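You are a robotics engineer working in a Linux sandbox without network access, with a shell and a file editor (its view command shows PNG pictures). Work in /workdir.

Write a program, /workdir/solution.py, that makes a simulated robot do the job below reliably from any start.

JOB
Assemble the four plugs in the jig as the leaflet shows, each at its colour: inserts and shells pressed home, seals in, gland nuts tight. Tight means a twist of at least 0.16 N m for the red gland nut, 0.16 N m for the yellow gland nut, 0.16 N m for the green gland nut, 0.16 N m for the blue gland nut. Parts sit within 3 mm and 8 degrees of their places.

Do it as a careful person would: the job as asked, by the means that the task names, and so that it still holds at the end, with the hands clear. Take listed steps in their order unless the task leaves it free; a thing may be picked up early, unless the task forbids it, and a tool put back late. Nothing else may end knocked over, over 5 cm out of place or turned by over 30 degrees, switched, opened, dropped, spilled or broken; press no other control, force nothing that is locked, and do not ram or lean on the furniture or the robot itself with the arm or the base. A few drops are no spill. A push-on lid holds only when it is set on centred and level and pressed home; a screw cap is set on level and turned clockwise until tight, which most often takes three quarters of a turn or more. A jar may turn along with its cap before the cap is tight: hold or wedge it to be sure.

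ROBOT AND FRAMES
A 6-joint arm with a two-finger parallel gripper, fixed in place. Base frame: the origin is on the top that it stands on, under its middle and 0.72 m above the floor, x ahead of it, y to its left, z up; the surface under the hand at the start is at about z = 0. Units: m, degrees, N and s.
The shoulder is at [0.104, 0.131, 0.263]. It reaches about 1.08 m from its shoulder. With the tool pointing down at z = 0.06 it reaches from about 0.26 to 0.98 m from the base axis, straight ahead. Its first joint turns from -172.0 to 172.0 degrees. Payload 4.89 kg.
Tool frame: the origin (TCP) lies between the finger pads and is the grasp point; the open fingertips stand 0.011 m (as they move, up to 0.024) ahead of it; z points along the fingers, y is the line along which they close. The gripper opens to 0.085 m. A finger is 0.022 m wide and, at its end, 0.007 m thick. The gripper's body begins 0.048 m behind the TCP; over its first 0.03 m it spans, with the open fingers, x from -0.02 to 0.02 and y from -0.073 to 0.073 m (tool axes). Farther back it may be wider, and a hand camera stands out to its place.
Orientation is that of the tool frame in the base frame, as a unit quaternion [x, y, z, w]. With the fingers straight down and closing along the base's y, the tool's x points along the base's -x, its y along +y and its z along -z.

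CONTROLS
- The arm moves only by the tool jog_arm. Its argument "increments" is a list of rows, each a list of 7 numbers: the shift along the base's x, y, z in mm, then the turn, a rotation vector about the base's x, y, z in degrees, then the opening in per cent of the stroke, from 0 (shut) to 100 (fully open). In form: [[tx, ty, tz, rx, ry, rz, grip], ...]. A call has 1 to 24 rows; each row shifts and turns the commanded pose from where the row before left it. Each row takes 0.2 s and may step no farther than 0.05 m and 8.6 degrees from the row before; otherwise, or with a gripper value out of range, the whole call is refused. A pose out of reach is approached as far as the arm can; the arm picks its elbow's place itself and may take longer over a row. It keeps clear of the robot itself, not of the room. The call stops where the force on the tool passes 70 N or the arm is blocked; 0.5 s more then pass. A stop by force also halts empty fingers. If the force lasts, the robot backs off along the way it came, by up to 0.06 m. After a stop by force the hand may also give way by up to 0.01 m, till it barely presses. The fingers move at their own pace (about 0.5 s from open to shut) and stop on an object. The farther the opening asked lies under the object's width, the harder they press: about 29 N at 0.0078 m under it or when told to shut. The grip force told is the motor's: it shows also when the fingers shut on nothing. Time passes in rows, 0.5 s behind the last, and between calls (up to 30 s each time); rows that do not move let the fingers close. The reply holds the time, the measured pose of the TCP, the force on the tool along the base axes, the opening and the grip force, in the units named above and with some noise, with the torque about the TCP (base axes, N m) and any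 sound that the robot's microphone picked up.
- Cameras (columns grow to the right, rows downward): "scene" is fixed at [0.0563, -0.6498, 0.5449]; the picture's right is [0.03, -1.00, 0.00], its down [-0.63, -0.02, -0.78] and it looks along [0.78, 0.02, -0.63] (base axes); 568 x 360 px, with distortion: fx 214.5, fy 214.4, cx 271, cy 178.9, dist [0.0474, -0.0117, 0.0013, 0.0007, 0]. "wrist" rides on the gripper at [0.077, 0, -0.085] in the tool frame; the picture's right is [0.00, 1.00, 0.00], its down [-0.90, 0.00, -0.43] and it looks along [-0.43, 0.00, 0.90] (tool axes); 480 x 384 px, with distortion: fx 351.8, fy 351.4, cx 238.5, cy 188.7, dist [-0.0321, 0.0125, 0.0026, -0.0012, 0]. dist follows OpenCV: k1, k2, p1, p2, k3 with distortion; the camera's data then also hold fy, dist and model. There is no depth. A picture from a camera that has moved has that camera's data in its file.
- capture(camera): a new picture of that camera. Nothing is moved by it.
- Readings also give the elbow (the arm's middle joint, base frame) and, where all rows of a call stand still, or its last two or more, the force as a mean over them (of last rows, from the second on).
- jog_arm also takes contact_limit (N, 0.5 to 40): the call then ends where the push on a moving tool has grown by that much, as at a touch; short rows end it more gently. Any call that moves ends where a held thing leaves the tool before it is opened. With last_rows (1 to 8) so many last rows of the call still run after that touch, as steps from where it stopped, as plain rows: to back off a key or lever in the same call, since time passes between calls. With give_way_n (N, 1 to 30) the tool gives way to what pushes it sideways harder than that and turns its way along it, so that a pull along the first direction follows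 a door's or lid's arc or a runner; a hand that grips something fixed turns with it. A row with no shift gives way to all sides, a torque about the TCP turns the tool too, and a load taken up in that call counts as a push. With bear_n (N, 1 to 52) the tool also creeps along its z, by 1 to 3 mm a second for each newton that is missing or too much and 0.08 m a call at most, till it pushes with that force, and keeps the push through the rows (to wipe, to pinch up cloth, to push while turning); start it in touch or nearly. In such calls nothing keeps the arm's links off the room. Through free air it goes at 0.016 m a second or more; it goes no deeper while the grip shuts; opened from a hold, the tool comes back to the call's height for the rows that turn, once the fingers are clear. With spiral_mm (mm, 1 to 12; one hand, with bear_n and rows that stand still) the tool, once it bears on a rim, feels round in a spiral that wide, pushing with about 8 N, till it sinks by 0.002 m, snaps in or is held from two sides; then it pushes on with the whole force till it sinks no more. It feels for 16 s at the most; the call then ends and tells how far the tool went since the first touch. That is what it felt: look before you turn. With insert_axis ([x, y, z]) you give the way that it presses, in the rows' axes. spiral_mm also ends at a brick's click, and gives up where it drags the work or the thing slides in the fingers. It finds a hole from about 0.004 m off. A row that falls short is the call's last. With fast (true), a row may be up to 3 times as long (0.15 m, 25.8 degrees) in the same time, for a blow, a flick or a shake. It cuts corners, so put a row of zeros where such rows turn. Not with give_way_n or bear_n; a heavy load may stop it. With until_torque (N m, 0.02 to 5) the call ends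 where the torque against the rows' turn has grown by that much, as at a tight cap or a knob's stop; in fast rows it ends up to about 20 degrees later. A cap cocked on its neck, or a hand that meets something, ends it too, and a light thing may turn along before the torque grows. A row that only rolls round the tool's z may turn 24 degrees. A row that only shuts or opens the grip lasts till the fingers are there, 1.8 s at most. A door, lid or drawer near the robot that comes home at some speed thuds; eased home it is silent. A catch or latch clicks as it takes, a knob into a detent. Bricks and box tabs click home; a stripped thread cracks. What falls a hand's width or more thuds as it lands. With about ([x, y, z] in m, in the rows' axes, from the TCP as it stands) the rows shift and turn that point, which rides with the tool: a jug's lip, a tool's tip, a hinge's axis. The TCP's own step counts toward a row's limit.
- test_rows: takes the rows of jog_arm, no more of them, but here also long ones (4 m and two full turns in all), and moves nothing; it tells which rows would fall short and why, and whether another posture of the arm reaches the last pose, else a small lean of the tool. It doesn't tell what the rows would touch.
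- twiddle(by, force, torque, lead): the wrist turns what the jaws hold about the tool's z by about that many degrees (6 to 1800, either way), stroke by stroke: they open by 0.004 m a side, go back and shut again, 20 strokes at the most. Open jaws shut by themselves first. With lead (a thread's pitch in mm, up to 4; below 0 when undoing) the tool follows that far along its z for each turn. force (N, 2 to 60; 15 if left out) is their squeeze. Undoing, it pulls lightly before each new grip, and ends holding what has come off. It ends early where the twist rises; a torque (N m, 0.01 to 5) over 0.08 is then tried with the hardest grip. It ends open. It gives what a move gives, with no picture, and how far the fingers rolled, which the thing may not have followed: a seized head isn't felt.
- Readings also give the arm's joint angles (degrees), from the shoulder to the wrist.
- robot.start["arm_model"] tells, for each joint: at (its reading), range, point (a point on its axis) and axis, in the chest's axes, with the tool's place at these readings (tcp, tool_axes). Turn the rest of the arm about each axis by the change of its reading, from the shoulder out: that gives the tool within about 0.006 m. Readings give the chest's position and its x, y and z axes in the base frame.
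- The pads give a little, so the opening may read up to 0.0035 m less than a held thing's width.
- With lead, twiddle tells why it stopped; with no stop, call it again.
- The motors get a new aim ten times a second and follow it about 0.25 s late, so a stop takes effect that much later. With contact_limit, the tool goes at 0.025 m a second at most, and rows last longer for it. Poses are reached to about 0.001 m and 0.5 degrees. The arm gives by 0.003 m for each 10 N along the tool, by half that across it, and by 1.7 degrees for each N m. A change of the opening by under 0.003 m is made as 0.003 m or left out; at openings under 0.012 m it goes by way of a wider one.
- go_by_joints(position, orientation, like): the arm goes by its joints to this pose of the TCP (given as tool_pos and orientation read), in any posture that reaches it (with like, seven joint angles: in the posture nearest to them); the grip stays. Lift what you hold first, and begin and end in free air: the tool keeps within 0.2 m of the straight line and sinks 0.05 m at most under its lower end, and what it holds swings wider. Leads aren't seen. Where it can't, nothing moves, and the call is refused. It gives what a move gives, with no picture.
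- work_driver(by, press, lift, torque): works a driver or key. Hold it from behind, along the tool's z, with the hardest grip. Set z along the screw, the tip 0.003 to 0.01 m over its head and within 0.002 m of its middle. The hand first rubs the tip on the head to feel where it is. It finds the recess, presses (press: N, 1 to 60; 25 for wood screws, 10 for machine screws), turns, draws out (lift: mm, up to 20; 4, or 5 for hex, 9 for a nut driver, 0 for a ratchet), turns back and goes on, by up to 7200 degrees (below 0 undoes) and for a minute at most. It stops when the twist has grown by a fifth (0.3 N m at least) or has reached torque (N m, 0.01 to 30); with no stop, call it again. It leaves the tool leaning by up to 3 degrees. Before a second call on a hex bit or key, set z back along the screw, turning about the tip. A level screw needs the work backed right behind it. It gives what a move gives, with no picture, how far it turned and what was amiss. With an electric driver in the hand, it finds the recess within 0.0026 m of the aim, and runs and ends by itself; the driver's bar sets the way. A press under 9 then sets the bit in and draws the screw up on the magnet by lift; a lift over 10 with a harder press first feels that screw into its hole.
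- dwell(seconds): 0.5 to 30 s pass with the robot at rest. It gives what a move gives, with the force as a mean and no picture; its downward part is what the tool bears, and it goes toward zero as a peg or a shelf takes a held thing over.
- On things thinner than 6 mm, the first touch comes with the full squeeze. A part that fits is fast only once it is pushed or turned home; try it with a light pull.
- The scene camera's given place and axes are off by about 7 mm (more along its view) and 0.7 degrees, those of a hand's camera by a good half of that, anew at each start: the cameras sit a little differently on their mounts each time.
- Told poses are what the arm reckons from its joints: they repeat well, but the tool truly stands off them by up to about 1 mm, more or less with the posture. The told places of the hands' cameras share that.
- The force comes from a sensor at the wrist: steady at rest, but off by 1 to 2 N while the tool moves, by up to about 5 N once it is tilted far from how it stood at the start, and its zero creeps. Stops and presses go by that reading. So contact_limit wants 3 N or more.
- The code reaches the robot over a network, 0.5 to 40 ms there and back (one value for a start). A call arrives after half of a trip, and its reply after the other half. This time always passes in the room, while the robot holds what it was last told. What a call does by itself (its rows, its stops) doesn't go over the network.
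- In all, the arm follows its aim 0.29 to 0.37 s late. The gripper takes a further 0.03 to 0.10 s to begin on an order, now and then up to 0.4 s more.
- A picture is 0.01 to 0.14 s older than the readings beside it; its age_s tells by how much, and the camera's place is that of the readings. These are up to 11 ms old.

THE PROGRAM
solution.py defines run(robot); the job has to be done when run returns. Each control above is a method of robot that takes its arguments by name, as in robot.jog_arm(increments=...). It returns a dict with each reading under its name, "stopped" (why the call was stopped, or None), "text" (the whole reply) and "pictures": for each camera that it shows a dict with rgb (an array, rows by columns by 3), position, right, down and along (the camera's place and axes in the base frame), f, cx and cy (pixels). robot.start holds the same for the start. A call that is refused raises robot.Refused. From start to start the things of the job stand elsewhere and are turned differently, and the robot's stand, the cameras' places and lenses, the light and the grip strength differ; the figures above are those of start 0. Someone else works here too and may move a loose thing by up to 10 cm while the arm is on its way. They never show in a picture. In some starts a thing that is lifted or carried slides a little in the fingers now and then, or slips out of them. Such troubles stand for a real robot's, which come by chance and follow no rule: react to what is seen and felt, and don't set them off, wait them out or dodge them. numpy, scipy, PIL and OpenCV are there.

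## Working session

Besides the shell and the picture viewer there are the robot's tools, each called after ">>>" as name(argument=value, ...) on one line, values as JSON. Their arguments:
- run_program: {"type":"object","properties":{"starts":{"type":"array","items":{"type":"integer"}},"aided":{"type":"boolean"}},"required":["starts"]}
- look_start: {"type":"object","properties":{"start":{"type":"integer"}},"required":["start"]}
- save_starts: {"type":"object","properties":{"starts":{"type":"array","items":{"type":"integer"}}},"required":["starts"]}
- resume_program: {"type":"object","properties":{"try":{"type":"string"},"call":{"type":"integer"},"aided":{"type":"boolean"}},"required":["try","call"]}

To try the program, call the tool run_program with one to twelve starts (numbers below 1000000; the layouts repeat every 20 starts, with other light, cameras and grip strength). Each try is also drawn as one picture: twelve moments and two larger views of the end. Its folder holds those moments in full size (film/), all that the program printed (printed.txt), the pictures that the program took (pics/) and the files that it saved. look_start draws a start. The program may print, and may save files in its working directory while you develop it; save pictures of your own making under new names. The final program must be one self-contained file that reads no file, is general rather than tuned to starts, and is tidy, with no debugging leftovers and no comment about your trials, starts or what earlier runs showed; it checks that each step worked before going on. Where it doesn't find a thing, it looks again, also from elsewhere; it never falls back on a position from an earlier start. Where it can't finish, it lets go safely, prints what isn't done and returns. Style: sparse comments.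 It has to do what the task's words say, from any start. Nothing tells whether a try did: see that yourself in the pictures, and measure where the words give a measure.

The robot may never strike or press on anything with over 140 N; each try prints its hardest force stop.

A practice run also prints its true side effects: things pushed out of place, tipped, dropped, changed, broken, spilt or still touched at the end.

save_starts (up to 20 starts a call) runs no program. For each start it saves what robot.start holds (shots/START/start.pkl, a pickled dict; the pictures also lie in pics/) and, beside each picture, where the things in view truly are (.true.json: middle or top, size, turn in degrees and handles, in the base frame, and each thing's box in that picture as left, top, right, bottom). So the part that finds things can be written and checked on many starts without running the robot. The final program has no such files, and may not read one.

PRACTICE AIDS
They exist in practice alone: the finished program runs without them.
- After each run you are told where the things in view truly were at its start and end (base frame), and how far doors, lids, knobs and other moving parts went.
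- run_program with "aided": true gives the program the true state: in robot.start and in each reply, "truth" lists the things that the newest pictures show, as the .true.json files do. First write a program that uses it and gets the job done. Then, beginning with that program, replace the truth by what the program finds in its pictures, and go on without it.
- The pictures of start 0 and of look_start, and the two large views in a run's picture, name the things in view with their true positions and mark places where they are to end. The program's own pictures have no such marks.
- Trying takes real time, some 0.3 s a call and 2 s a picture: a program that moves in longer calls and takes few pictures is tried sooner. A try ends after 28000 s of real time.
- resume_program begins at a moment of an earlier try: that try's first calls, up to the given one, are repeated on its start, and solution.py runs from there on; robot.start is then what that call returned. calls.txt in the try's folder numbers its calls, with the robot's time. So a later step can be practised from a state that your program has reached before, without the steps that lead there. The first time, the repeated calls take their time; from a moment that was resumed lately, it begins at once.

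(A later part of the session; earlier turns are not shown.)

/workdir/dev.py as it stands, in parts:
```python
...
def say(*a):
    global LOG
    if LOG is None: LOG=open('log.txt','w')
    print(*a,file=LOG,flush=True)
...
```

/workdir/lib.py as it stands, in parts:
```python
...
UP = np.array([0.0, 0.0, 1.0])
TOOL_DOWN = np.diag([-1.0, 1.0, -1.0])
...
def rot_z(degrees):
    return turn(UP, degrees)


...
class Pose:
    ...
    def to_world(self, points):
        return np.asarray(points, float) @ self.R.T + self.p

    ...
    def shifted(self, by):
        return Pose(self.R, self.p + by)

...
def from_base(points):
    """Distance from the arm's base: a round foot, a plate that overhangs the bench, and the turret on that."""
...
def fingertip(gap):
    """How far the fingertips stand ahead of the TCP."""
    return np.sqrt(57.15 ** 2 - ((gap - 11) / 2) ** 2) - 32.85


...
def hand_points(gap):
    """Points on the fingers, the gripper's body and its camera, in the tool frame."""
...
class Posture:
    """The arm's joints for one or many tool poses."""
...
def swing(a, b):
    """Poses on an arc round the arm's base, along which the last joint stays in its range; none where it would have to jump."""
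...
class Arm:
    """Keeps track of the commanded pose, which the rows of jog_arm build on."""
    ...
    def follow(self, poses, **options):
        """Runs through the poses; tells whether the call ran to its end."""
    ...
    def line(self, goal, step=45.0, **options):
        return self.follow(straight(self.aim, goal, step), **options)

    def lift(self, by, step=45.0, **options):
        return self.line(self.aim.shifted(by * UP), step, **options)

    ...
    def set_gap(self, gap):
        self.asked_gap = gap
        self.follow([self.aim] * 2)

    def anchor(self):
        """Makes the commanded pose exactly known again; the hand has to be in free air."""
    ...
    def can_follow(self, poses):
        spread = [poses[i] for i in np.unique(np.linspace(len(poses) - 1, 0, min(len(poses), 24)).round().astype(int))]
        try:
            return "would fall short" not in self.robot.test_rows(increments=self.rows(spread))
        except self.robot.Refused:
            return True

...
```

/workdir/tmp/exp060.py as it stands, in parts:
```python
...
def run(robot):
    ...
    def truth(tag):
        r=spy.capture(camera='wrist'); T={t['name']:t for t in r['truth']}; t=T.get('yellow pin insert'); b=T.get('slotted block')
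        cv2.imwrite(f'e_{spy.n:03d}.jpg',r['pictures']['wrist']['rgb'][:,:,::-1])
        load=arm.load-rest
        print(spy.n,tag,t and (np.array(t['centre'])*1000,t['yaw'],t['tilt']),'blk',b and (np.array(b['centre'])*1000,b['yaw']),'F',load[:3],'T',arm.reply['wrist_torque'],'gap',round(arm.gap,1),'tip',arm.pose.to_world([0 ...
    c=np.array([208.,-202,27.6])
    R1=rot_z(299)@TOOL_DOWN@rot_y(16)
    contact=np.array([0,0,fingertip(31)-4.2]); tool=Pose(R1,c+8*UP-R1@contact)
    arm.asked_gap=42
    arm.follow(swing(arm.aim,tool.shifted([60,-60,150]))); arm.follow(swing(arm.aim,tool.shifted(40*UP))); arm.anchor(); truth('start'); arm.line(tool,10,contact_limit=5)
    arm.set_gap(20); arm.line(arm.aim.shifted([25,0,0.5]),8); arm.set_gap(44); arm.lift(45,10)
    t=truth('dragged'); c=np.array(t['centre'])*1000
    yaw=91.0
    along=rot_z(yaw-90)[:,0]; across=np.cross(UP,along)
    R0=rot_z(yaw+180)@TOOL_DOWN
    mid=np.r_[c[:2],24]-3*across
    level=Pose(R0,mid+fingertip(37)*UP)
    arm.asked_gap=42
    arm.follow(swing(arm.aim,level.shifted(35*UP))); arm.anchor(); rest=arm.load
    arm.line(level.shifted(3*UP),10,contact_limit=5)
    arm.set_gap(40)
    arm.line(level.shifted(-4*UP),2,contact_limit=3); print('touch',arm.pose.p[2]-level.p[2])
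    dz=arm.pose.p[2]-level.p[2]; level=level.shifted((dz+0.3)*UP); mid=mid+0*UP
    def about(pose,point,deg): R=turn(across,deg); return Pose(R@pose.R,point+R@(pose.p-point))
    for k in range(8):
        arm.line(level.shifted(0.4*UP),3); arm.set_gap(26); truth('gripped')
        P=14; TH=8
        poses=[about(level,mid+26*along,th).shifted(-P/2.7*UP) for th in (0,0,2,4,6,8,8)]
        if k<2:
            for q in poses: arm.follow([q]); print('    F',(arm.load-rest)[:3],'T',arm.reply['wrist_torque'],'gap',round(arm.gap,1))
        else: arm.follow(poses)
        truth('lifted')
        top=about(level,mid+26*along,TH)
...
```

```bash
cd /workdir && head -24 runs/060_start12/log.txt | cut -c1-330
```

```text
1 t=2 jog 8  [ 270.7 -266.1  204.6] F [0.6, -0.5, 1.2] T [0.03, 0.06, -0.01] gap 41.6 0.0 j6 -11.2 
2 t=4 jog 3  [ 210.7 -206.8   94.8] F [0.3, -0.8, 1.4] T [0.04, 0.01, -0.02] gap 41.6 0.0 j6 -18.6 
3 t=4 go_ 0  [ 210.6 -206.7   94.6] F [0.6, -0.5, 1.5] T [-0.01, 0.05, 0.0] gap 41.6 0.1 j6 -18.5 
4 capture 
5 t=7 jog 4 {'contact_limit': 5} [ 210.4 -206.7   54.4] F [0.3, -0.2, 1.0] T [-0.03, -0.01, -0.01] gap 41.6 0.1 j6 -18.5 
6 t=8 jog 2  [ 210.4 -206.7   54.5] F [0.9, -0.2, 6.1] T [-0.09, 0.09, -0.01] gap 30.8 30.4 j6 -18.5 
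7 t=10 jog 4  [ 235.3 -206.6   54.7] F [0.2, -1.0, 1.2] T [-0.01, 0.12, -0.05] gap 30.8 30.1 j6 -13.8 
8 t=11 jog 2  [ 235.3 -206.6   54.7] F [0.7, -0.4, 1.1] T [-0.01, 0.08, 0.01] gap 44.3 0.0 j6 -13.8 
9 t=13 jog 5  [ 235.3 -206.3   99.3] F [0.3, -0.5, 1.2] T [-0.01, 0.03, -0.01] gap 44.3 0.0 j6 -13.8 
10 capture 
11 t=14 jog 4  [ 233.3 -204.8   82.9] F [-0.1, -0.1, 0.1] T [0.0, -0.04, 0.01] gap 41.6 0.0 j6 8.4 
12 go_by_joints REFUSED it found no way there; nothing moved
13 t=15 jog 4 {'contact_limit': 5} [ 233.3 -204.7   81.6] F [-0.1, 0.0, 0.5] T [-0.02, -0.03, 0.0] gap 41.6 0.2 j6 8.3 out of reach, approached as far as the arm can: row 1 (row 1: the arm would meet the robot's body; short by 0.007 m and 0.0 degrees)
14 t=16 jog 2  [ 233.3 -204.7   81.6] F [0.0, -0.4, 0.5] T [0.05, -0.02, 0.0] gap 41.6 0.1 j6 8.3 
15 t=18 jog 4 {'contact_limit': 3} [ 233.3 -204.8   80.8] F [0.1, 0.0, 0.2] T [-0.01, 0.0, 0.01] gap 41.6 0.0 j6 8.3 
16 t=21 jog 13  [ 233.4 -205.1  119.6] F [0.4, -0.2, 0.0] T [0.03, 0.04, -0.01] gap 41.6 0.0 j6 8.3 
17 t=23 jog 2  [ 233.4 -205.1  119.6] F [0.2, -0.2, -0.1] T [0.02, 0.02, -0.02] gap 25.7 0.0 j6 8.3 
18 capture 
19 t=24 jog 1  [ 233.3 -204.9  114.2] F [0.1, 0.1, 0.5] T [-0.01, 0.0, -0.01] gap 25.7 0.1 j6 8.3 
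20 t=24 jog 1  [ 233.3 -204.9  114.1] F [0.2, 0.2, 0.4] T [-0.03, 0.02, -0.01] gap 25.7 0.0 j6 8.3 
21 t=25 jog 1  [ 234.9 -205.1  115. ] F [0.3, -0.1, -0.2] T [0.0, 0.05, -0.02] gap 25.7 0.1 j6 10.4 
22 t=26 jog 1  [ 237.  -205.   116.1] F [-0.3, -0.2, 0.6] T [0.02, -0.06, -0.02] gap 25.7 0.1 j6 13.2 
23 t=27 jog 1  [ 239.4 -205.6  116.8] F [-0.3, 0.0, 0.1] T [-0.01, -0.07, -0.01] gap 25.7 0.1 j6 15.6 
24 t=28 jog 1  [ 241.5 -205.1  117.2] F [-0.3, 0.2, 0.0] T [-0.04, -0.05, 0.0] gap 25.7 0.0 j6 17.9 
```

```bash
cd /workdir && cat > tmp/exp061.py <<'E'
import sys; sys.path.insert(0,'/workdir')
from lib import *
def run(robot):
    arm=Arm(robot); arm.asked_gap=42
    for spin in (0,180):
      for phi in (-30,0,30):
        R0=rot_z(91+spin+phi)@TOOL_DOWN
        arm.follow(swing(arm.aim,Pose(R0,[290,-260,150])))
        for dy in (0,-20,-40):
            row=[]
            for dx in (0,10,20,30,40,50):
                p=np.array([208+dx,-205+dy,24+fingertip(37)-2])
                row.append(f"{int(arm.can_follow([Pose(R0,p+60*UP),Pose(R0,p)]))}/{from_base(Pose(R0,p).to_world(hand_points(42))).min():.0f}")
            print(spin,phi,dy,row,round(float(Posture(R0,p).roll)))
E
cp tmp/exp061.py solution.py
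```

```text
(no output)
```

>>> run_program(starts=[12], aided=true)

```text
start 12: the program ran to its end; ended at 23 s after 115 calls; force stops 0; side effects: none; picture: runs/061_start12/film.png
truly, at the start (base frame, m): cord seal middle [0.311, -0.774, 0.009], turned -173.0 degrees; cord seal middle [0.385, -0.721, 0.009], turned -152.0 degrees; cord seal middle [0.422, -0.782, 0.009], turned -56.0 degrees; cord seal middle [0.292, -0.982, 0.009], turned 34.0 degrees; red pin insert middle [0.274, -0.223, 0.027], turned -89.0 degrees; red plug shell middle [0.16, -0.811, 0.022], turned -54.0 degrees; red gland nut middle [0.318, -0.357, 0.011], turned -61.0 degrees; yellow pin insert middle [0.208, -0.202, 0.028], turned 94.0 degrees; yellow plug shell middle [0.254, -0.93, 0.022], turned -116.0 degrees; yellow gland nut middle [0.405, -0.425, 0.011], turned -88.0 degrees; green pin insert middle [0.274, -0.289, 0.027], turned -89.0 degrees; green plug shell middle [0.163, -0.714, 0.022], turned -36.0 degrees; green gland nut middle [0.416, -0.338, 0.011], turned -100.0 degrees; blue pin insert middle [0.229, -0.37, 0.022], turned 47.0 degrees; blue plug shell middle [0.335, -0.825, 0.022], turned -85.0 degrees; blue gland nut middle [0.508, -0.293, 0.011], turned 88.0 degrees
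truly, at the end (base frame, m): cord seal middle [0.311, -0.774, 0.009], turned -173.0 degrees; cord seal middle [0.385, -0.721, 0.009], turned -152.0 degrees; cord seal middle [0.422, -0.782, 0.009], turned -56.0 degrees; cord seal middle [0.292, -0.982, 0.009], turned 34.0 degrees; red pin insert middle [0.274, -0.223, 0.027], turned -89.0 degrees; red plug shell middle [0.16, -0.811, 0.022], turned -54.0 degrees; red gland nut middle [0.318, -0.357, 0.011], turned -61.0 degrees; yellow pin insert middle [0.208, -0.202, 0.028], turned 94.0 degrees; yellow plug shell middle [0.254, -0.93, 0.022], turned -116.0 degrees; yellow gland nut middle [0.405, -0.425, 0.011], turned -88.0 degrees; green pin insert middle [0.274, -0.289, 0.027], turned -89.0 degrees; green plug shell middle [0.163, -0.714, 0.022], turned -36.0 degrees; green gland nut middle [0.416, -0.338, 0.011], turned -100.0 degrees; blue pin insert middle [0.229, -0.37, 0.022], turned 47.0 degrees; blue plug shell middle [0.335, -0.825, 0.022], turned -85.0 degrees; blue gland nut middle [0.508, -0.293, 0.011], turned 88.0 degrees
0 -30 0 ['0/0', '0/3', '0/12', '0/21', '0/31', '1/40'] -135
0 -30 -20 ['0/0', '0/3', '1/12', '1/21', '1/31', '1/41'] -136
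0 -30 -40 ['1/3', '1/12', '1/19', '1/26', '1/34', '1/43'] -137
0 0 0 ['0/0', '0/5', '0/13', '0/23', '0/32', '1/42'] -165
0 0 -20 ['0/0', '0/5', '1/13', '1/23', '1/32', '1/42'] -166
0 0 -40 ['0/9', '1/10', '1/16', '1/24', '1/34', '1/43'] -167
0 30 0 ['0/1', '0/4', '0/13', '0/22', '0/32', '1/41'] 165
0 30 -20 ['0/5', '0/13', '1/22', '1/32', '1/39', '1/47'] 164
0 30 -40 ['1/5', '1/13', '1/22', '1/32', '1/42', '1/52'] 163
180 -30 0 ['0/0', '0/3', '0/12', '0/21', '0/31', '1/41'] 45
180 -30 -20 ['0/0', '0/3', '1/12', '1/21', '1/31', '1/41'] 44
180 -30 -40 ['1/3', '1/12', '1/19', '1/26', '1/34', '1/43'] 43
180 0 0 ['0/0', '0/5', '0/13', '0/23', '0/32', '1/42'] 15
180 0 -20 ['0/0', '0/5', '1/13', '1/23', '1/32', '1/42'] 14
180 0 -40 ['1/9', '1/10', '1/16', '1/24', '1/34', '1/43'] 13
180 30 0 ['0/1', '0/4', '0/5', '0/5', '0/5', '1/12'] -15
180 30 -20 ['0/5', '0/5', '1/5', '1/5', '1/5', '1/12'] -16
180 30 -40 ['1/5', '1/5', '1/5', '1/5', '1/5', '1/12'] -17
```

```bash
cd /workdir && sed -i 's/shifted(\[25,0,0.5\])/shifted([26,-22,0.5])/' tmp/exp060.py && cp tmp/exp060.py solution.py
```

```text
(no output)
```

>>> run_program(starts=[12], aided=true)

```text
start 12: the program ran to its end; ended at 104 s after 100 calls; force stops 2, the hardest at 70 N; side effects: none; picture: runs/062_start12/film.png
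truly, at the start (base frame, m): cord seal middle [0.311, -0.774, 0.009], turned -173.0 degrees; cord seal middle [0.385, -0.721, 0.009], turned -152.0 degrees; cord seal middle [0.422, -0.782, 0.009], turned -56.0 degrees; cord seal middle [0.292, -0.982, 0.009], turned 34.0 degrees; red pin insert middle [0.274, -0.223, 0.027], turned -89.0 degrees; red plug shell middle [0.16, -0.811, 0.022], turned -54.0 degrees; red gland nut middle [0.318, -0.357, 0.011], turned -61.0 degrees; yellow pin insert middle [0.208, -0.202, 0.028], turned 94.0 degrees; yellow plug shell middle [0.254, -0.93, 0.022], turned -116.0 degrees; yellow gland nut middle [0.405, -0.425, 0.011], turned -88.0 degrees; green pin insert middle [0.274, -0.289, 0.027], turned -89.0 degrees; green plug shell middle [0.163, -0.714, 0.022], turned -36.0 degrees; green gland nut middle [0.416, -0.338, 0.011], turned -100.0 degrees; blue pin insert middle [0.229, -0.37, 0.022], turned 47.0 degrees; blue plug shell middle [0.335, -0.825, 0.022], turned -85.0 degrees; blue gland nut middle [0.508, -0.293, 0.011], turned 88.0 degrees
truly, at the end (base frame, m): cord seal middle [0.311, -0.774, 0.009], turned -173.0 degrees; cord seal middle [0.385, -0.721, 0.009], turned -152.0 degrees; cord seal middle [0.422, -0.782, 0.009], turned -56.0 degrees; cord seal middle [0.292, -0.982, 0.009], turned 34.0 degrees; red pin insert middle [0.306, -0.232, 0.027], turned -83.0 degrees; red plug shell middle [0.16, -0.811, 0.022], turned -54.0 degrees; red gland nut middle [0.318, -0.357, 0.011], turned -61.0 degrees; yellow pin insert middle [0.233, -0.224, 0.031], turned 101.0 degrees; yellow plug shell middle [0.254, -0.93, 0.022], turned -116.0 degrees; yellow gland nut middle [0.405, -0.425, 0.011], turned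 -88.0 degrees; green pin insert middle [0.319, -0.296, 0.027], turned -82.0 degrees; green plug shell middle [0.163, -0.714, 0.022], turned -36.0 degrees; green gland nut middle [0.416, -0.338, 0.011], turned -100.0 degrees; blue pin insert middle [0.229, -0.37, 0.022], turned 47.0 degrees; blue plug shell middle [0.335, -0.825, 0.022], turned -85.0 degrees; blue gland nut middle [0.508, -0.293, 0.011], turned 88.0 degrees
4.8]
49 lifted (array([ 235., -224.,   29.]), 97.0, 5) blk None F [-6.1  2.  14.7] T [-0.09, -0.91, 0.04] gap 35.6 tip [ 234.9 -227.4   26.7]
51 returned (array([ 233., -224.,   30.]), 97.0, 10) blk None F [-1.3 -0.1  4.2] T [0.02, 0.47, -0.05] gap 35.6 tip [ 233.2 -227.3   27.6]
56 gripped (array([ 234., -224.,   29.]), 98.0, 8) blk None F [ 0.1 -0.7  0. ] T [-0.01, 0.08, 0.07] gap 36.7 tip [ 234.4 -226.7   24.7]
58 lifted (array([ 235., -224.,   29.]), 98.0, 6) blk None F [-4.9  2.7 15.2] T [0.08, -0.88, -0.06] gap 35.6 tip [ 235.4 -227.1   26.6]
60 returned (array([ 233., -224.,   30.]), 98.0, 11) blk None F [-0.2  2.5  8.8] T [0.07, 0.47, -0.03] gap 35.6 tip [ 233.3 -227.3   27.4]
65 gripped (array([ 234., -224.,   29.]), 99.0, 9) blk None F [-0.1 -0.3  0.2] T [0.01, 0.18, -0.01] gap 36.5 tip [ 234.1 -226.6   25. ]
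67 lifted (array([ 235., -224.,   30.]), 99.0, 7) blk None F [-4.8  3.4 17.7] T [-0.02, -0.78, -0.06] gap 35.6 tip [ 234.9 -227.3   27. ]
69 returned (array([ 233., -224.,   30.]), 99.0, 12) blk None F [ 1.   1.3 11.2] T [-0.03, 0.37, 0.07] gap 35.6 tip [ 233.6 -227.5   27.1]
74 gripped (array([ 234., -223.,   30.]), 100.0, 11) blk None F [-0.1 -0.5  0. ] T [-0.05, 0.16, -0.03] gap 36.5 tip [ 233.8 -226.8   25. ]
76 lifted (array([ 235., -224.,   30.]), 100.0, 8) blk None F [-6.2  1.4 13.9] T [0.04, -0.69, -0.08] gap 35.6 tip [ 235.3 -227.3   27. ]
78 returned (array([ 233., -224.,   31.]), 101.0, 13) blk None F [-2.   1.7  5.9] T [-0.09, 0.43, -0.01] gap 35.6 tip [ 233.5 -227.4   26.8]
83 gripped (array([ 234., -224.,   30.]), 101.0, 12) blk None F [-0.5 -0.1  0.3] T [0.06, 0.14, -0.01] gap 35.9 tip [ 234.5 -226.5   24.9]
85 lifted (array([ 235., -224.,   31.]), 101.0, 9) blk None F [-5.9  2.3 13. ] T [0.03, -0.79, -0.02] gap 35.6 tip [ 235.  -226.9   26.8]
87 returned (array([ 233., -224.,   31.]), 101.0, 14) blk None F [-0.9  2.5  9.6] T [0.01, 0.42, 0.01] gap 35.6 tip [ 233.6 -227.4   27. ]
92 gripped (array([ 234., -224.,   30.]), 101.0, 13) blk None F [-0.9  1.   3.1] T [-0.14, -0.08, -0.03] gap 35.9 tip [ 234.  -227.1   24.6]
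94 lifted (array([ 235., -223.,   31.]), 101.0, 9) blk None F [-4.8  3.3 15.7] T [-0.01, -0.69, -0.05] gap 35.6 tip [ 234.5 -226.9   26.9]
96 returned (array([ 233., -224.,   31.]), 101.0, 15) blk None F [-0.9 -0.4  0.8] T [0.06, 0.28, -0.05] gap 35.6 tip [ 233.5 -227.4   27. ]
100 end (array([ 233., -224.,   31.]), 101.0, 14) blk None F [-0.4 -0.3  0.1] T [-0.02, 0.01, -0.02] gap 41.3 tip [ 233.6 -226.5   72.9]
```

```bash
cd /workdir && cut -c1-200 runs/062_start12/printed.txt | sed 's/array//g' | head -34
```

```text
4 start (([ 208., -202.,   28.]), 94.0, 0) blk None F [ 0.7 -0.8  1.6] T [0.04, 0.06, -0.02] gap 41.6 tip [ 207.3 -200.7   72. ]
10 dragged (([ 234., -224.,   28.]), 94.0, 0) blk None F [ 0.8 -0.7  0.8] T [0.06, 0.07, 0.0] gap 44.3 tip [ 233.2 -222.8   77.5]
touch -0.6017969161823231
17 gripped (([ 234., -224.,   28.]), 93.0, 0) blk None F [ 0.  -0.7 -0.2] T [-0.08, 0.03, -0.04] gap 36.7 tip [ 234.5 -227.2   24.5]
    F [-0.7  3.4 19.5] T [0.03, 0.09, -0.04] gap 36.7
    F [-0.7  3.7 19.4] T [0.01, 0.07, -0.02] gap 36.7
    F [-3.8  3.5 16.9] T [-0.06, -0.8, 0.03] gap 36.7
    F [-3.3  2.3 14.8] T [-0.01, -0.76, 0.0] gap 36.7
    F [ 0.5  2.2 18.1] T [0.06, -0.39, -0.05] gap 35.1
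    F [-4.1  3.  15.5] T [0.01, -0.82, -0.01] gap 35.1
    F [-3.5  3.1 15.2] T [0.03, -0.7, -0.02] gap 35.1
25 lifted (([ 235., -224.,   28.]), 93.0, 0) blk None F [-3.5  3.1 15.2] T [0.03, -0.7, -0.02] gap 35.1 tip [ 235.7 -227.1   26.8]
27 returned (([ 232., -224.,   28.]), 93.0, 4) blk None F [ 1.9  3.  12.5] T [0.01, 0.52, -0.01] gap 34.3 tip [ 233.8 -227.3   27.6]
32 gripped (([ 234., -223.,   28.]), 94.0, 3) blk None F [-0.8 -0.3  0. ] T [0.09, 0.1, -0.02] gap 36.7 tip [ 234.  -227.    24.6]
    F [-0.8  1.3  0.1] T [-0.01, 0.1, 0.02] gap 36.7
    F [-0.4 -1.3 -0.2] T [0.01, 0.05, 0.05] gap 36.7
    F [-6.2  1.9 14.3] T [0.06, -0.79, 0.03] gap 36.7
    F [-6.9  2.7 18.1] T [-0.02, -0.95, 0.0] gap 36.7
    F [-3.1  1.3 14.4] T [0.0, -0.46, 0.01] gap 35.6
    F [-5.6  2.7 15.5] T [-0.13, -0.94, -0.03] gap 35.6
    F [-5.2  2.5 15.3] T [-0.09, -0.77, -0.04] gap 35.6
40 lifted (([ 234., -223.,   28.]), 95.0, 3) blk None F [-5.2  2.5 15.3] T [-0.09, -0.77, -0.04] gap 35.6 tip [ 235.3 -227.    26.8]
42 returned (([ 232., -223.,   29.]), 95.0, 8) blk None F [-2.3  2.9 12.8] T [-0.01, 0.62, -0.02] gap 35.6 tip [ 233.5 -227.4   27.6]
47 gripped (([ 234., -224.,   29.]), 96.0, 6) blk None F [ 0.   0.1 -0.1] T [-0.09, 0.16, 0.02] gap 36.7 tip [ 233.8 -226.6   24.8]
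49 lifted (([ 235., -224.,   29.]), 97.0, 5) blk None F [-6.1  2.  14.7] T [-0.09, -0.91, 0.04] gap 35.6 tip [ 234.9 -227.4   26.7]
51 returned (([ 233., -224.,   30.]), 97.0, 10) blk None F [-1.3 -0.1  4.2] T [0.02, 0.47, -0.05] gap 35.6 tip [ 233.2 -227.3   27.6]
56 gripped (([ 234., -224.,   29.]), 98.0, 8) blk None F [ 0.1 -0.7  0. ] T [-0.01, 0.08, 0.07] gap 36.7 tip [ 234.4 -226.7   24.7]
58 lifted (([ 235., -224.,   29.]), 98.0, 6) blk None F [-4.9  2.7 15.2] T [0.08, -0.88, -0.06] gap 35.6 tip [ 235.4 -227.1   26.6]
60 returned (([ 233., -224.,   30.]), 98.0, 11) blk None F [-0.2  2.5  8.8] T [0.07, 0.47, -0.03] gap 35.6 tip [ 233.3 -227.3   27.4]
65 gripped (([ 234., -224.,   29.]), 99.0, 9) blk None F [-0.1 -0.3  0.2] T [0.01, 0.18, -0.01] gap 36.5 tip [ 234.1 -226.6   25. ]
67 lifted (([ 235., -224.,   30.]), 99.0, 7) blk None F [-4.8  3.4 17.7] T [-0.02, -0.78, -0.06] gap 35.6 tip [ 234.9 -227.3   27. ]
69 returned (([ 233., -224.,   30.]), 99.0, 12) blk None F [ 1.   1.3 11.2] T [-0.03, 0.37, 0.07] gap 35.6 tip [ 233.6 -227.5   27.1]
74 gripped (([ 234., -223.,   30.]), 100.0, 11) blk None F [-0.1 -0.5  0. ] T [-0.05, 0.16, -0.03] gap 36.5 tip [ 233.8 -226.8   25. ]
76 lifted (([ 235., -224.,   30.]), 100.0, 8) blk None F [-6.2  1.4 13.9] T [0.04, -0.69, -0.08] gap 35.6 tip [ 235.3 -227.3   27. ]
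```

```bash
cd /workdir && sed -n 11,60p runs/062_start12/log.txt | cut -c1-230; python - <<'E'
import cv2,glob
import numpy as np
fs=[f'runs/062_start12/e_{n:03d}.jpg' for n in (17,25,27,83,85,87)]
im=[cv2.resize(cv2.imread(f)[130:370,100:380],None,fx=1.8,fy=1.8,interpolation=cv2.INTER_CUBIC) for f in fs]
cv2.imwrite('tmp/m.png',np.vstack([np.hstack(im[:3]),np.hstack(im[3:6])]))
E
```

```text
11 t=14 jog 4  [ 234.5 -226.9   82.2] F [0.6, 0.5, 0.3] T [-0.05, 0.07, -0.01] gap 41.6 0.0 j6 9.0 
12 t=16 jog 4 {'contact_limit': 5} [ 234.5 -226.3   50.4] F [0.1, 0.3, 0.3] T [-0.06, 0.01, 0.0] gap 41.6 0.1 j6 8.7 
13 t=18 jog 2  [ 234.5 -226.2   50.3] F [0.3, 0.1, 0.3] T [-0.03, 0.05, 0.0] gap 41.6 0.1 j6 8.7 
14 t=19 jog 4 {'contact_limit': 3} [ 234.7 -227.3   46.2] F [0.3, 0.2, 0.3] T [-0.02, 0.06, 0.0] gap 41.6 0.0 j6 8.7 stopped in row 4: the force on the tool changed by as much as was asked; the commanded pose now lies on the row's
15 t=20 jog 1  [ 234.5 -227.3   47.1] F [0.5, 0.2, 0.3] T [-0.03, 0.08, 0.0] gap 40.0 0.1 j6 8.7 
16 t=22 jog 2  [ 234.5 -227.2   47.3] F [0.6, -0.2, 0.1] T [-0.08, 0.03, -0.04] gap 36.7 29.7 j6 8.8 
17 capture 
18 t=23 jog 1  [ 234.5 -227.3   47.3] F [-0.1, 3.9, 19.8] T [0.03, 0.09, -0.04] gap 36.7 29.4 j6 8.8 
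19 t=24 jog 1  [ 234.5 -227.3   47.3] F [-0.1, 4.2, 19.7] T [0.01, 0.07, -0.02] gap 36.7 29.4 j6 8.8 
20 t=24 jog 1  [ 234.7 -227.2   47.4] F [-3.2, 4.0, 17.2] T [-0.06, -0.8, 0.03] gap 36.7 29.8 j6 9.4 
21 t=25 jog 1  [ 235.5 -227.2   47.7] F [-2.7, 2.8, 15.1] T [-0.01, -0.76, 0.0] gap 36.7 29.8 j6 11.1 
22 t=26 jog 1  [ 237.3 -227.1   49. ] F [1.1, 2.7, 18.4] T [0.06, -0.39, -0.05] gap 35.1 24.4 j6 14.4 
23 t=28 jog 1  [ 238.3 -227.    49.4] F [-3.5, 3.5, 15.8] T [0.01, -0.82, -0.01] gap 35.1 29.3 j6 15.8 
24 t=29 jog 1  [ 238.4 -227.    49.4] F [-2.9, 3.6, 15.5] T [0.03, -0.7, -0.02] gap 35.1 29.6 j6 15.9 
25 capture 
26 t=31 jog 6  [ 234.  -227.3   50.4] F [2.5, 3.5, 12.8] T [0.01, 0.52, -0.01] gap 34.3 28.9 j6 9.1 
27 capture 
28 t=32 jog 1  [ 234.2 -227.3   50.8] F [1.2, 0.5, 0.7] T [-0.18, 0.25, 0.0] gap 34.3 28.2 j6 8.6 
29 t=35 jog 2  [ 233.9 -227.    50.9] F [0.2, 0.3, 0.5] T [-0.06, 0.03, -0.02] gap 40.8 0.0 j6 8.5 
30 t=36 jog 2  [ 234.1 -227.2   47. ] F [0.1, 0.6, 0.5] T [-0.09, 0.02, 0.0] gap 40.8 0.1 j6 8.4 
31 t=37 jog 2  [ 234.  -227.    47.4] F [-0.2, 0.2, 0.3] T [0.09, 0.1, -0.02] gap 36.7 29.9 j6 8.5 
32 capture 
33 t=38 jog 1  [ 234.  -226.6   48.4] F [-0.2, 1.8, 0.4] T [-0.01, 0.1, 0.02] gap 36.7 30.8 j6 8.2 stops so far: 1, the hardest at 70 N / stopped in row 1: the force on the tool passed its limit at 70 N (the readings are from afte
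34 t=39 jog 1  [ 233.8 -227.3   47.2] F [0.2, -0.8, 0.1] T [0.01, 0.05, 0.05] gap 36.7 30.3 j6 8.4 stops so far: 2, the hardest at 70 N / stopped in row 1: the force on the tool passed its limit at 70 N (the readings are from afte
35 t=40 jog 1  [ 234.5 -227.2   47. ] F [-5.6, 2.4, 14.6] T [0.06, -0.79, 0.03] gap 36.7 30.0 j6 9.3 stops so far: 2, the hardest at 70 N
36 t=41 jog 1  [ 235.5 -227.3   47.8] F [-6.3, 3.2, 18.4] T [-0.02, -0.95, 0.0] gap 36.7 29.9 j6 11.1 stops so far: 2, the hardest at 70 N
37 t=42 jog 1  [ 237. -227.   49.] F [-2.5, 1.8, 14.7] T [0.0, -0.46, 0.01] gap 35.6 25.9 j6 14.0 stops so far: 2, the hardest at 70 N
38 t=42 jog 1  [ 237.8 -226.8   49.3] F [-5.0, 3.2, 15.8] T [-0.13, -0.94, -0.03] gap 35.6 25.5 j6 15.3 stops so far: 2, the hardest at 70 N
39 t=43 jog 1  [ 237.9 -226.9   49.4] F [-4.6, 3.0, 15.6] T [-0.09, -0.77, -0.04] gap 35.6 25.9 j6 15.5 stops so far: 2, the hardest at 70 N
40 capture 
41 t=45 jog 6  [ 233.9 -227.4   50.4] F [-1.7, 3.4, 13.1] T [-0.01, 0.62, -0.02] gap 35.6 25.2 j6 9.4 stops so far: 2, the hardest at 70 N
42 capture 
43 t=46 jog 1  [ 234.4 -227.7   50.8] F [1.1, 0.1, 1.3] T [-0.09, 0.27, -0.04] gap 35.6 25.3 j6 8.8 stops so far: 2, the hardest at 70 N
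44 t=48 jog 2  [ 234.3 -227.9   50.4] F [0.3, 0.6, 0.4] T [-0.07, 0.03, -0.01] gap 40.8 0.0 j6 8.6 stops so far: 2, the hardest at 70 N
45 t=49 jog 2  [ 234.  -226.5   47.4] F [0.3, 0.1, 0.5] T [-0.01, 0.04, -0.01] gap 40.8 0.0 j6 8.6 stops so far: 2, the hardest at 70 N
46 t=51 jog 2  [ 233.9 -226.6   47.6] F [0.6, 0.6, 0.2] T [-0.09, 0.16, 0.02] gap 36.7 28.7 j6 8.8 stops so far: 2, the hardest at 70 N
47 capture 
48 t=53 jog 7  [ 237.5 -227.3   49.4] F [-5.5, 2.5, 15.0] T [-0.09, -0.91, 0.04] gap 35.6 25.1 j6 15.3 stops so far: 2, the hardest at 70 N
49 capture 
50 t=55 jog 6  [ 233.6 -227.3   50.4] F [-0.7, 0.4, 4.5] T [0.02, 0.47, -0.05] gap 35.6 25.3 j6 9.3 stops so far: 2, the hardest at 70 N
51 capture 
52 t=56 jog 1  [ 234.8 -227.1   50.6] F [0.6, 0.1, -0.5] T [0.0, 0.12, 0.01] gap 35.6 24.8 j6 8.9 stops so far: 2, the hardest at 70 N
53 t=58 jog 2  [ 234.6 -226.8   50.3] F [0.3, 0.5, -0.6] T [-0.05, 0.03, -0.01] gap 40.8 0.0 j6 9.4 stops so far: 2, the hardest at 70 N
54 t=60 jog 2  [ 234.5 -226.7   47.3] F [0.2, 0.1, 0.3] T [0.0, 0.03, 0.0] gap 40.8 0.1 j6 8.5 stops so far: 2, the hardest at 70 N
55 t=61 jog 2  [ 234.5 -226.8   47.5] F [0.7, -0.2, 0.3] T [-0.01, 0.08, 0.07] gap 36.7 28.8 j6 8.6 stops so far: 2, the hardest at 70 N
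56 capture 
57 t=63 jog 7  [ 237.9 -226.9   49.3] F [-4.3, 3.2, 15.5] T [0.08, -0.88, -0.06] gap 35.6 24.7 j6 15.3 stops so far: 2, the hardest at 70 N
58 capture 
59 t=65 jog 6  [ 233.6 -227.3   50.2] F [0.4, 3.0, 9.1] T [0.07, 0.47, -0.03] gap 35.6 24.9 j6 9.1 stops so far: 2, the hardest at 70 N
60 capture 
```

View /workdir/tmp/m.png

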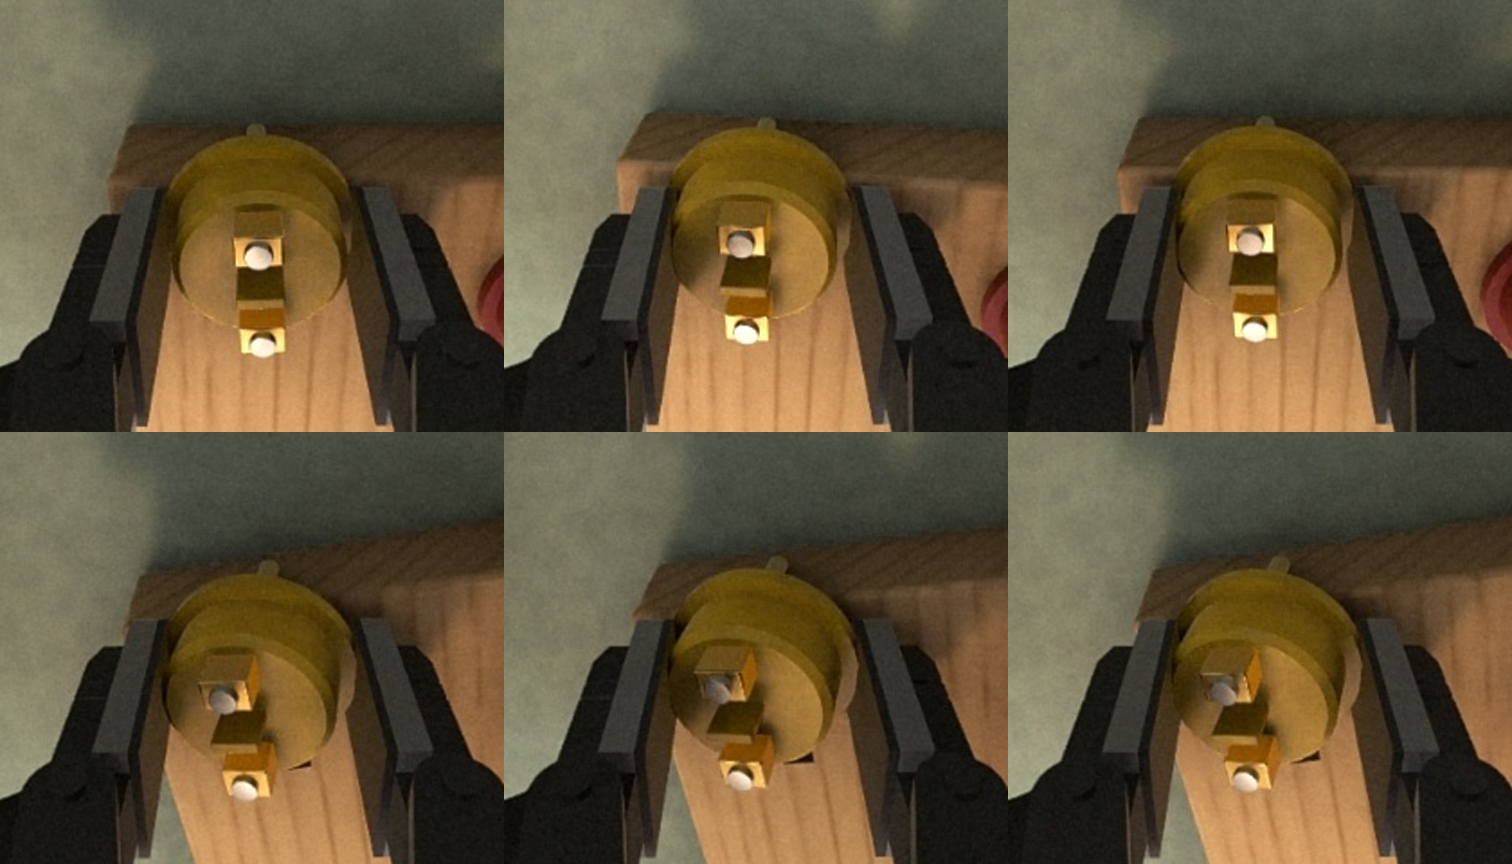

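```bash
cd /workdir && python - <<'E'
s=open('tmp/exp060.py').read()
a=s.index("    for k in range(8):")
s=s[:a]+'''    def bear(force):
        for _ in range(8):
            lack=force-(arm.load-rest)[2]
            if abs(lack)<2.5: break
            arm.lift(-np.clip(lack/2.7,-2,2))
    for k in range(8):
        arm.set_gap(22); truth('gripped')
        P=15; TH=22
        bear(P); base=arm.aim
        poses=[about(base,mid+26*along-P/2.7*UP,th) for th in np.linspace(0,TH,12)[1:]]
        if k<2:
            for i,q in enumerate(poses):
                arm.follow([q]); 
                if i%2==0: truth(f'   th {2*i+2}')
        else: arm.follow(poses); truth('lifted')
        bear(6); top=arm.aim
        arm.follow([about(top,mid+3*UP,-th) for th in np.linspace(0,TH,12)[1:]]); truth('returned')
        bear(0); arm.set_gap(44)
        arm.line(level.shifted(4*UP),3); arm.anchor(); arm.line(level.shifted(0.8*UP),2,contact_limit=4)
    arm.lift(45,10); truth('end')
'''
s=s.replace("print(spy.n,tag,t and (np.array(t['centre'])*1000,t['yaw'],t['tilt']),'blk',b and (np.array(b['centre'])*1000,b['yaw']),","say('TRUTH',spy.n,tag,t and np.array(t['centre'])*1000,t and (t['yaw'],t['tilt']),")
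open('tmp/exp063.py','w').write(s)
E
cp tmp/exp063.py solution.py
```

```text
(no output)
```

>>> run_program(starts=[12], aided=true)

```text
start 12: the program ran to its end; ended at 155 s after 155 calls; force stops 5, the hardest at 70 N; side effects: none; picture: runs/063_start12/film.png
truly, at the start (base frame, m): cord seal middle [0.311, -0.774, 0.009], turned -173.0 degrees; cord seal middle [0.385, -0.721, 0.009], turned -152.0 degrees; cord seal middle [0.422, -0.782, 0.009], turned -56.0 degrees; cord seal middle [0.292, -0.982, 0.009], turned 34.0 degrees; red pin insert middle [0.274, -0.223, 0.027], turned -89.0 degrees; red plug shell middle [0.16, -0.811, 0.022], turned -54.0 degrees; red gland nut middle [0.318, -0.357, 0.011], turned -61.0 degrees; yellow pin insert middle [0.208, -0.202, 0.028], turned 94.0 degrees; yellow plug shell middle [0.254, -0.93, 0.022], turned -116.0 degrees; yellow gland nut middle [0.405, -0.425, 0.011], turned -88.0 degrees; green pin insert middle [0.274, -0.289, 0.027], turned -89.0 degrees; green plug shell middle [0.163, -0.714, 0.022], turned -36.0 degrees; green gland nut middle [0.416, -0.338, 0.011], turned -100.0 degrees; blue pin insert middle [0.229, -0.37, 0.022], turned 47.0 degrees; blue plug shell middle [0.335, -0.825, 0.022], turned -85.0 degrees; blue gland nut middle [0.508, -0.293, 0.011], turned 88.0 degrees
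truly, at the end (base frame, m): cord seal middle [0.311, -0.774, 0.009], turned -173.0 degrees; cord seal middle [0.385, -0.721, 0.009], turned -152.0 degrees; cord seal middle [0.422, -0.782, 0.009], turned -56.0 degrees; cord seal middle [0.292, -0.982, 0.009], turned 34.0 degrees; red pin insert middle [0.308, -0.235, 0.027], turned -87.0 degrees; red plug shell middle [0.16, -0.811, 0.022], turned -54.0 degrees; red gland nut middle [0.318, -0.357, 0.011], turned -61.0 degrees; yellow pin insert middle [0.219, -0.105, 0.018], turned 129.0 degrees; yellow plug shell middle [0.254, -0.93, 0.022], turned -116.0 degrees; yellow gland nut middle [0.405, -0.425, 0.011], turned -88.0 degrees; green pin insert middle [0.312, -0.301, 0.027], turned -87.0 degrees; green plug shell middle [0.163, -0.714, 0.022], turned -36.0 degrees; green gland nut middle [0.416, -0.338, 0.011], turned -100.0 degrees; blue pin insert middle [0.229, -0.37, 0.022], turned 47.0 degrees; blue plug shell middle [0.335, -0.825, 0.022], turned -85.0 degrees; blue gland nut middle [0.508, -0.293, 0.011], turned 88.0 degrees
touch -0.5017969161823146
```

```bash
cd /workdir && grep -E "TRUTH|stopped" runs/063_start12/log.txt | cut -c1-170
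```

```text
TRUTH 4 start [ 208. -202.   28.] (94.0, 0) F [ 0.5 -0.7  1.6] T [0.02, 0.03, -0.01] gap 41.6 tip [ 207.2 -201.5   71.9]
TRUTH 10 dragged [ 234. -224.   28.] (94.0, 0) F [ 0.8 -0.7  0.9] T [0.07, 0.07, 0.0] gap 44.3 tip [ 233.4 -222.9   77.8]
14 t=19 jog 4 {'contact_limit': 3} [ 234.4 -227.4   46.3] F [0.6, -0.2, 0.4] T [0.03, 0.11, 0.01] gap 41.6 0.0 j6 8.6 stopped in row 4: the force on the tool changed by a
15 t=20 jog 2  [ 234.2 -227.3   47.5] F [0.1, 0.9, 0.3] T [-0.06, 0.03, 0.01] gap 36.7 29.9 j6 8.6 stops so far: 1, the hardest at 70 N / stopped in row 2: the force on t
TRUTH 16 gripped [ 234. -225.   28.] (94.0, 0) F [-0.4  0.4  0. ] T [-0.06, 0.03, 0.01] gap 36.7 tip [ 234.2 -227.4   24.7]
TRUTH 20    th 2 [ 235. -225.   28.] (94.0, 0) F [-6.   2.3 12.3] T [-0.04, -0.73, -0.03] gap 36.7 tip [ 234.7 -227.5   24.4]
TRUTH 23    th 6 [ 234. -224.   28.] (93.0, 1) F [-1.5  1.2 10.8] T [-0.03, -0.29, 0.02] gap 35.1 tip [ 234.9 -227.2   26.7]
TRUTH 26    th 10 [ 235. -225.   29.] (94.0, 1) F [-5.7  1.7 10.7] T [-0.11, -1.03, 0.07] gap 35.1 tip [ 235.8 -227.6   28.1]
TRUTH 29    th 14 [ 235. -225.   28.] (94.0, 2) F [-4.   0.8 10.1] T [-0.08, -0.83, 0.04] gap 35.6 tip [ 235.8 -227.8   29.4]
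TRUTH 32    th 18 [ 236. -225.   29.] (94.0, 4) F [-6.4  0.9 11. ] T [-0.08, -0.91, -0.04] gap 35.6 tip [ 236.9 -227.8   31. ]
TRUTH 35    th 22 [ 236. -225.   29.] (94.0, 5) F [-5.3  1.  10.6] T [-0.06, -0.85, -0.03] gap 35.6 tip [ 237.6 -228.    32.2]
TRUTH 38 returned [ 235. -225.   29.] (93.0, 2) F [0.2 0.  3.5] T [0.06, 0.34, -0.03] gap 31.3 tip [ 234.4 -227.9   33. ]
TRUTH 45 gripped [ 234. -224.   29.] (93.0, 2) F [-0.2 -1.4  0.2] T [0.01, -0.04, -0.03] gap 36.7 tip [ 234.4 -226.9   25. ]
46 t=45 jog 1  [ 234.2 -226.6   47.5] F [-0.1, 0.1, 0.6] T [0.15, 0.09, 0.0] gap 36.7 30.6 j6 8.5 stops so far: 2, the hardest at 70 N / stopped in row 1: the force on th
47 t=45 jog 1  [ 234.3 -227.    47.3] F [-0.1, -0.5, 0.1] T [0.13, 0.06, -0.01] gap 36.7 30.9 j6 8.7 stops so far: 3, the hardest at 70 N / stopped in row 1: the force on
TRUTH 52    th 2 [ 234. -224.   29.] (94.0, 2) F [-3.9  1.7 13.7] T [0.13, -0.81, 0.03] gap 36.7 tip [ 234.3 -227.    24.5]
TRUTH 55    th 6 [ 235. -224.   29.] (94.0, 1) F [-5.3  2.8 16.3] T [-0.03, -0.85, -0.04] gap 36.7 tip [ 234.9 -227.3   25.9]
TRUTH 58    th 10 [ 235. -224.   29.] (94.0, 1) F [-5.9  2.4 16.3] T [-0.03, -1.05, -0.02] gap 35.6 tip [ 235.3 -227.1   27.4]
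TRUTH 61    th 14 [ 235. -224.   30.] (94.0, 2) F [-4.   1.3 13.5] T [-0.05, -0.98, -0.07] gap 35.6 tip [ 235.8 -227.3   28.9]
TRUTH 64    th 18 [ 236. -224.   31.] (94.0, 5) F [-3.6  2.1 13.9] T [-0.13, -0.97, -0.04] gap 35.9 tip [ 235.8 -227.1   30.4]
TRUTH 67    th 22 [ 236. -225.   32.] (94.0, 7) F [-5.9  1.6 12.7] T [-0.06, -0.97, 0.01] gap 35.9 tip [ 236.6 -227.5   31.9]
TRUTH 71 returned [ 233. -225.   33.] (94.0, 13) F [-1.1 -0.6 -0.5] T [0.06, 0.24, -0.04] gap 35.9 tip [ 234.  -227.7   32.6]
TRUTH 77 gripped [ 234. -225.   32.] (94.0, 12) F [-1.1  5.9 18.7] T [0.06, 0.16, -0.07] gap 36.5 tip [ 233.9 -227.1   24.6]
TRUTH 83 lifted [ 239. -226.   36.] (95.0, 1) F [-6.   0.6  9.1] T [-0.09, -0.86, -0.01] gap 35.1 tip [ 237.4 -227.8   32. ]
TRUTH 86 returned [ 235. -225.   35.] (95.0, 19) F [-0.2 -0.4 -1.6] T [0.06, 0.16, -0.03] gap 35.1 tip [ 235.5 -226.8   30.9]
TRUTH 91 gripped [ 235. -224.   35.] (95.0, 19) F [-1.7  4.  10.3] T [-0.07, -0.06, -0.08] gap 35.1 tip [ 234.7 -226.9   24.7]
TRUTH 95 lifted [ 241. -225.   39.] (95.0, 3) F [-0.2  0.2  6.3] T [-0.04, -0.69, -0.14] gap 35.1 tip [ 238.5 -227.9   32. ]
TRUTH 97 returned [ 236. -224.   39.] (95.0, 23) F [-0.6  0.  -1.7] T [0.0, 0.05, -0.03] gap 35.1 tip [ 235.7 -226.8   30.9]
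TRUTH 102 gripped [ 235. -224.   38.] (95.0, 24) F [-1.   0.3 -0.1] T [-0.08, -0.06, 0.0] gap 35.1 tip [ 234.5 -226.9   25.3]
TRUTH 106 lifted [ 243. -225.   43.] (95.0, 4) F [-3.6 -0.6  9.2] T [-0.09, -0.63, -0.29] gap 35.1 tip [ 237.6 -228.    32.1]
TRUTH 109 returned [ 236. -224.   44.] (96.0, 25) F [-0.8  0.  -1.9] T [0.05, 0.0, 0.0] gap 35.1 tip [ 235.6 -227.2   32.1]
TRUTH 114 gripped [ 235. -224.   42.] (96.0, 27) F [-0.6 -0.6  0.1] T [0.07, 0.04, 0.0] gap 34.8 tip [ 234.4 -227.3   25.2]
TRUTH 118 lifted [ 244. -224.   48.] (94.0, 7) F [-4.  -0.1  9.5] T [-0.08, -0.1, -0.07] gap 34.8 tip [ 236.6 -227.    32.6]
TRUTH 121 returned [ 236. -224.   49.] (95.0, 28) F [ 0.  -0.3 -0.4] T [-0.02, 0.05, -0.01] gap 34.8 tip [ 235.4 -227.1   32.5]
TRUTH 126 gripped [ 219. -105.   18.] (129.0, 106) F [ 1.  -3.5  6.2] T [-0.19, -0.04, 0.01] gap 22.7 tip [ 234.5 -227.1   25.2]
127 t=124 jog 1  [ 234.7 -227.2   48.3] F [-0.4, 0.4, 0.2] T [-0.03, -0.05, 0.0] gap 22.4 0.0 j6 8.7 stops so far: 4, the hardest at 70 N / stopped in row 1: the force on
129 t=126 jog 1  [ 234.9 -227.6   48. ] F [0.3, -1.2, 1.2] T [0.01, 0.0, -0.01] gap 22.4 0.0 j6 8.8 stops so far: 5, the hardest at 70 N / stopped in row 1: the force on 
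TRUTH 133 lifted [ 219. -105.   18.] (129.0, 106) F [-1.6 -1.7  3.2] T [0.0, -0.2, -0.07] gap 22.4 tip [ 237.4 -227.5   30.9]
TRUTH 136 returned [ 219. -105.   18.] (129.0, 106) F [ 0.1 -0.5  0. ] T [0.01, 0.07, -0.01] gap 22.4 tip [ 237.  -228.    31.3]
TRUTH 142 gripped [ 219. -105.   18.] (129.0, 106) F [-1.   5.1 20.5] T [-0.14, -0.21, 0.06] gap 22.4 tip [ 234.2 -227.5   25.2]
TRUTH 146 lifted [ 219. -105.   18.] (129.0, 106) F [-0.9 -0.9  0.5] T [0.02, -0.14, -0.05] gap 22.4 tip [ 238.7 -226.8   33.9]
TRUTH 150 returned [ 219. -105.   18.] (129.0, 106) F [-0.2 -0.7  0.1] T [0.03, 0.02, 0.0] gap 22.4 tip [ 237. -227.   31.]
TRUTH 155 end [ 219. -105.   18.] (129.0, 106) F [-0.2 -0.3  0. ] T [-0.03, 0.02, -0.02] gap 44.3 tip [ 234.2 -226.4   69.5]
```

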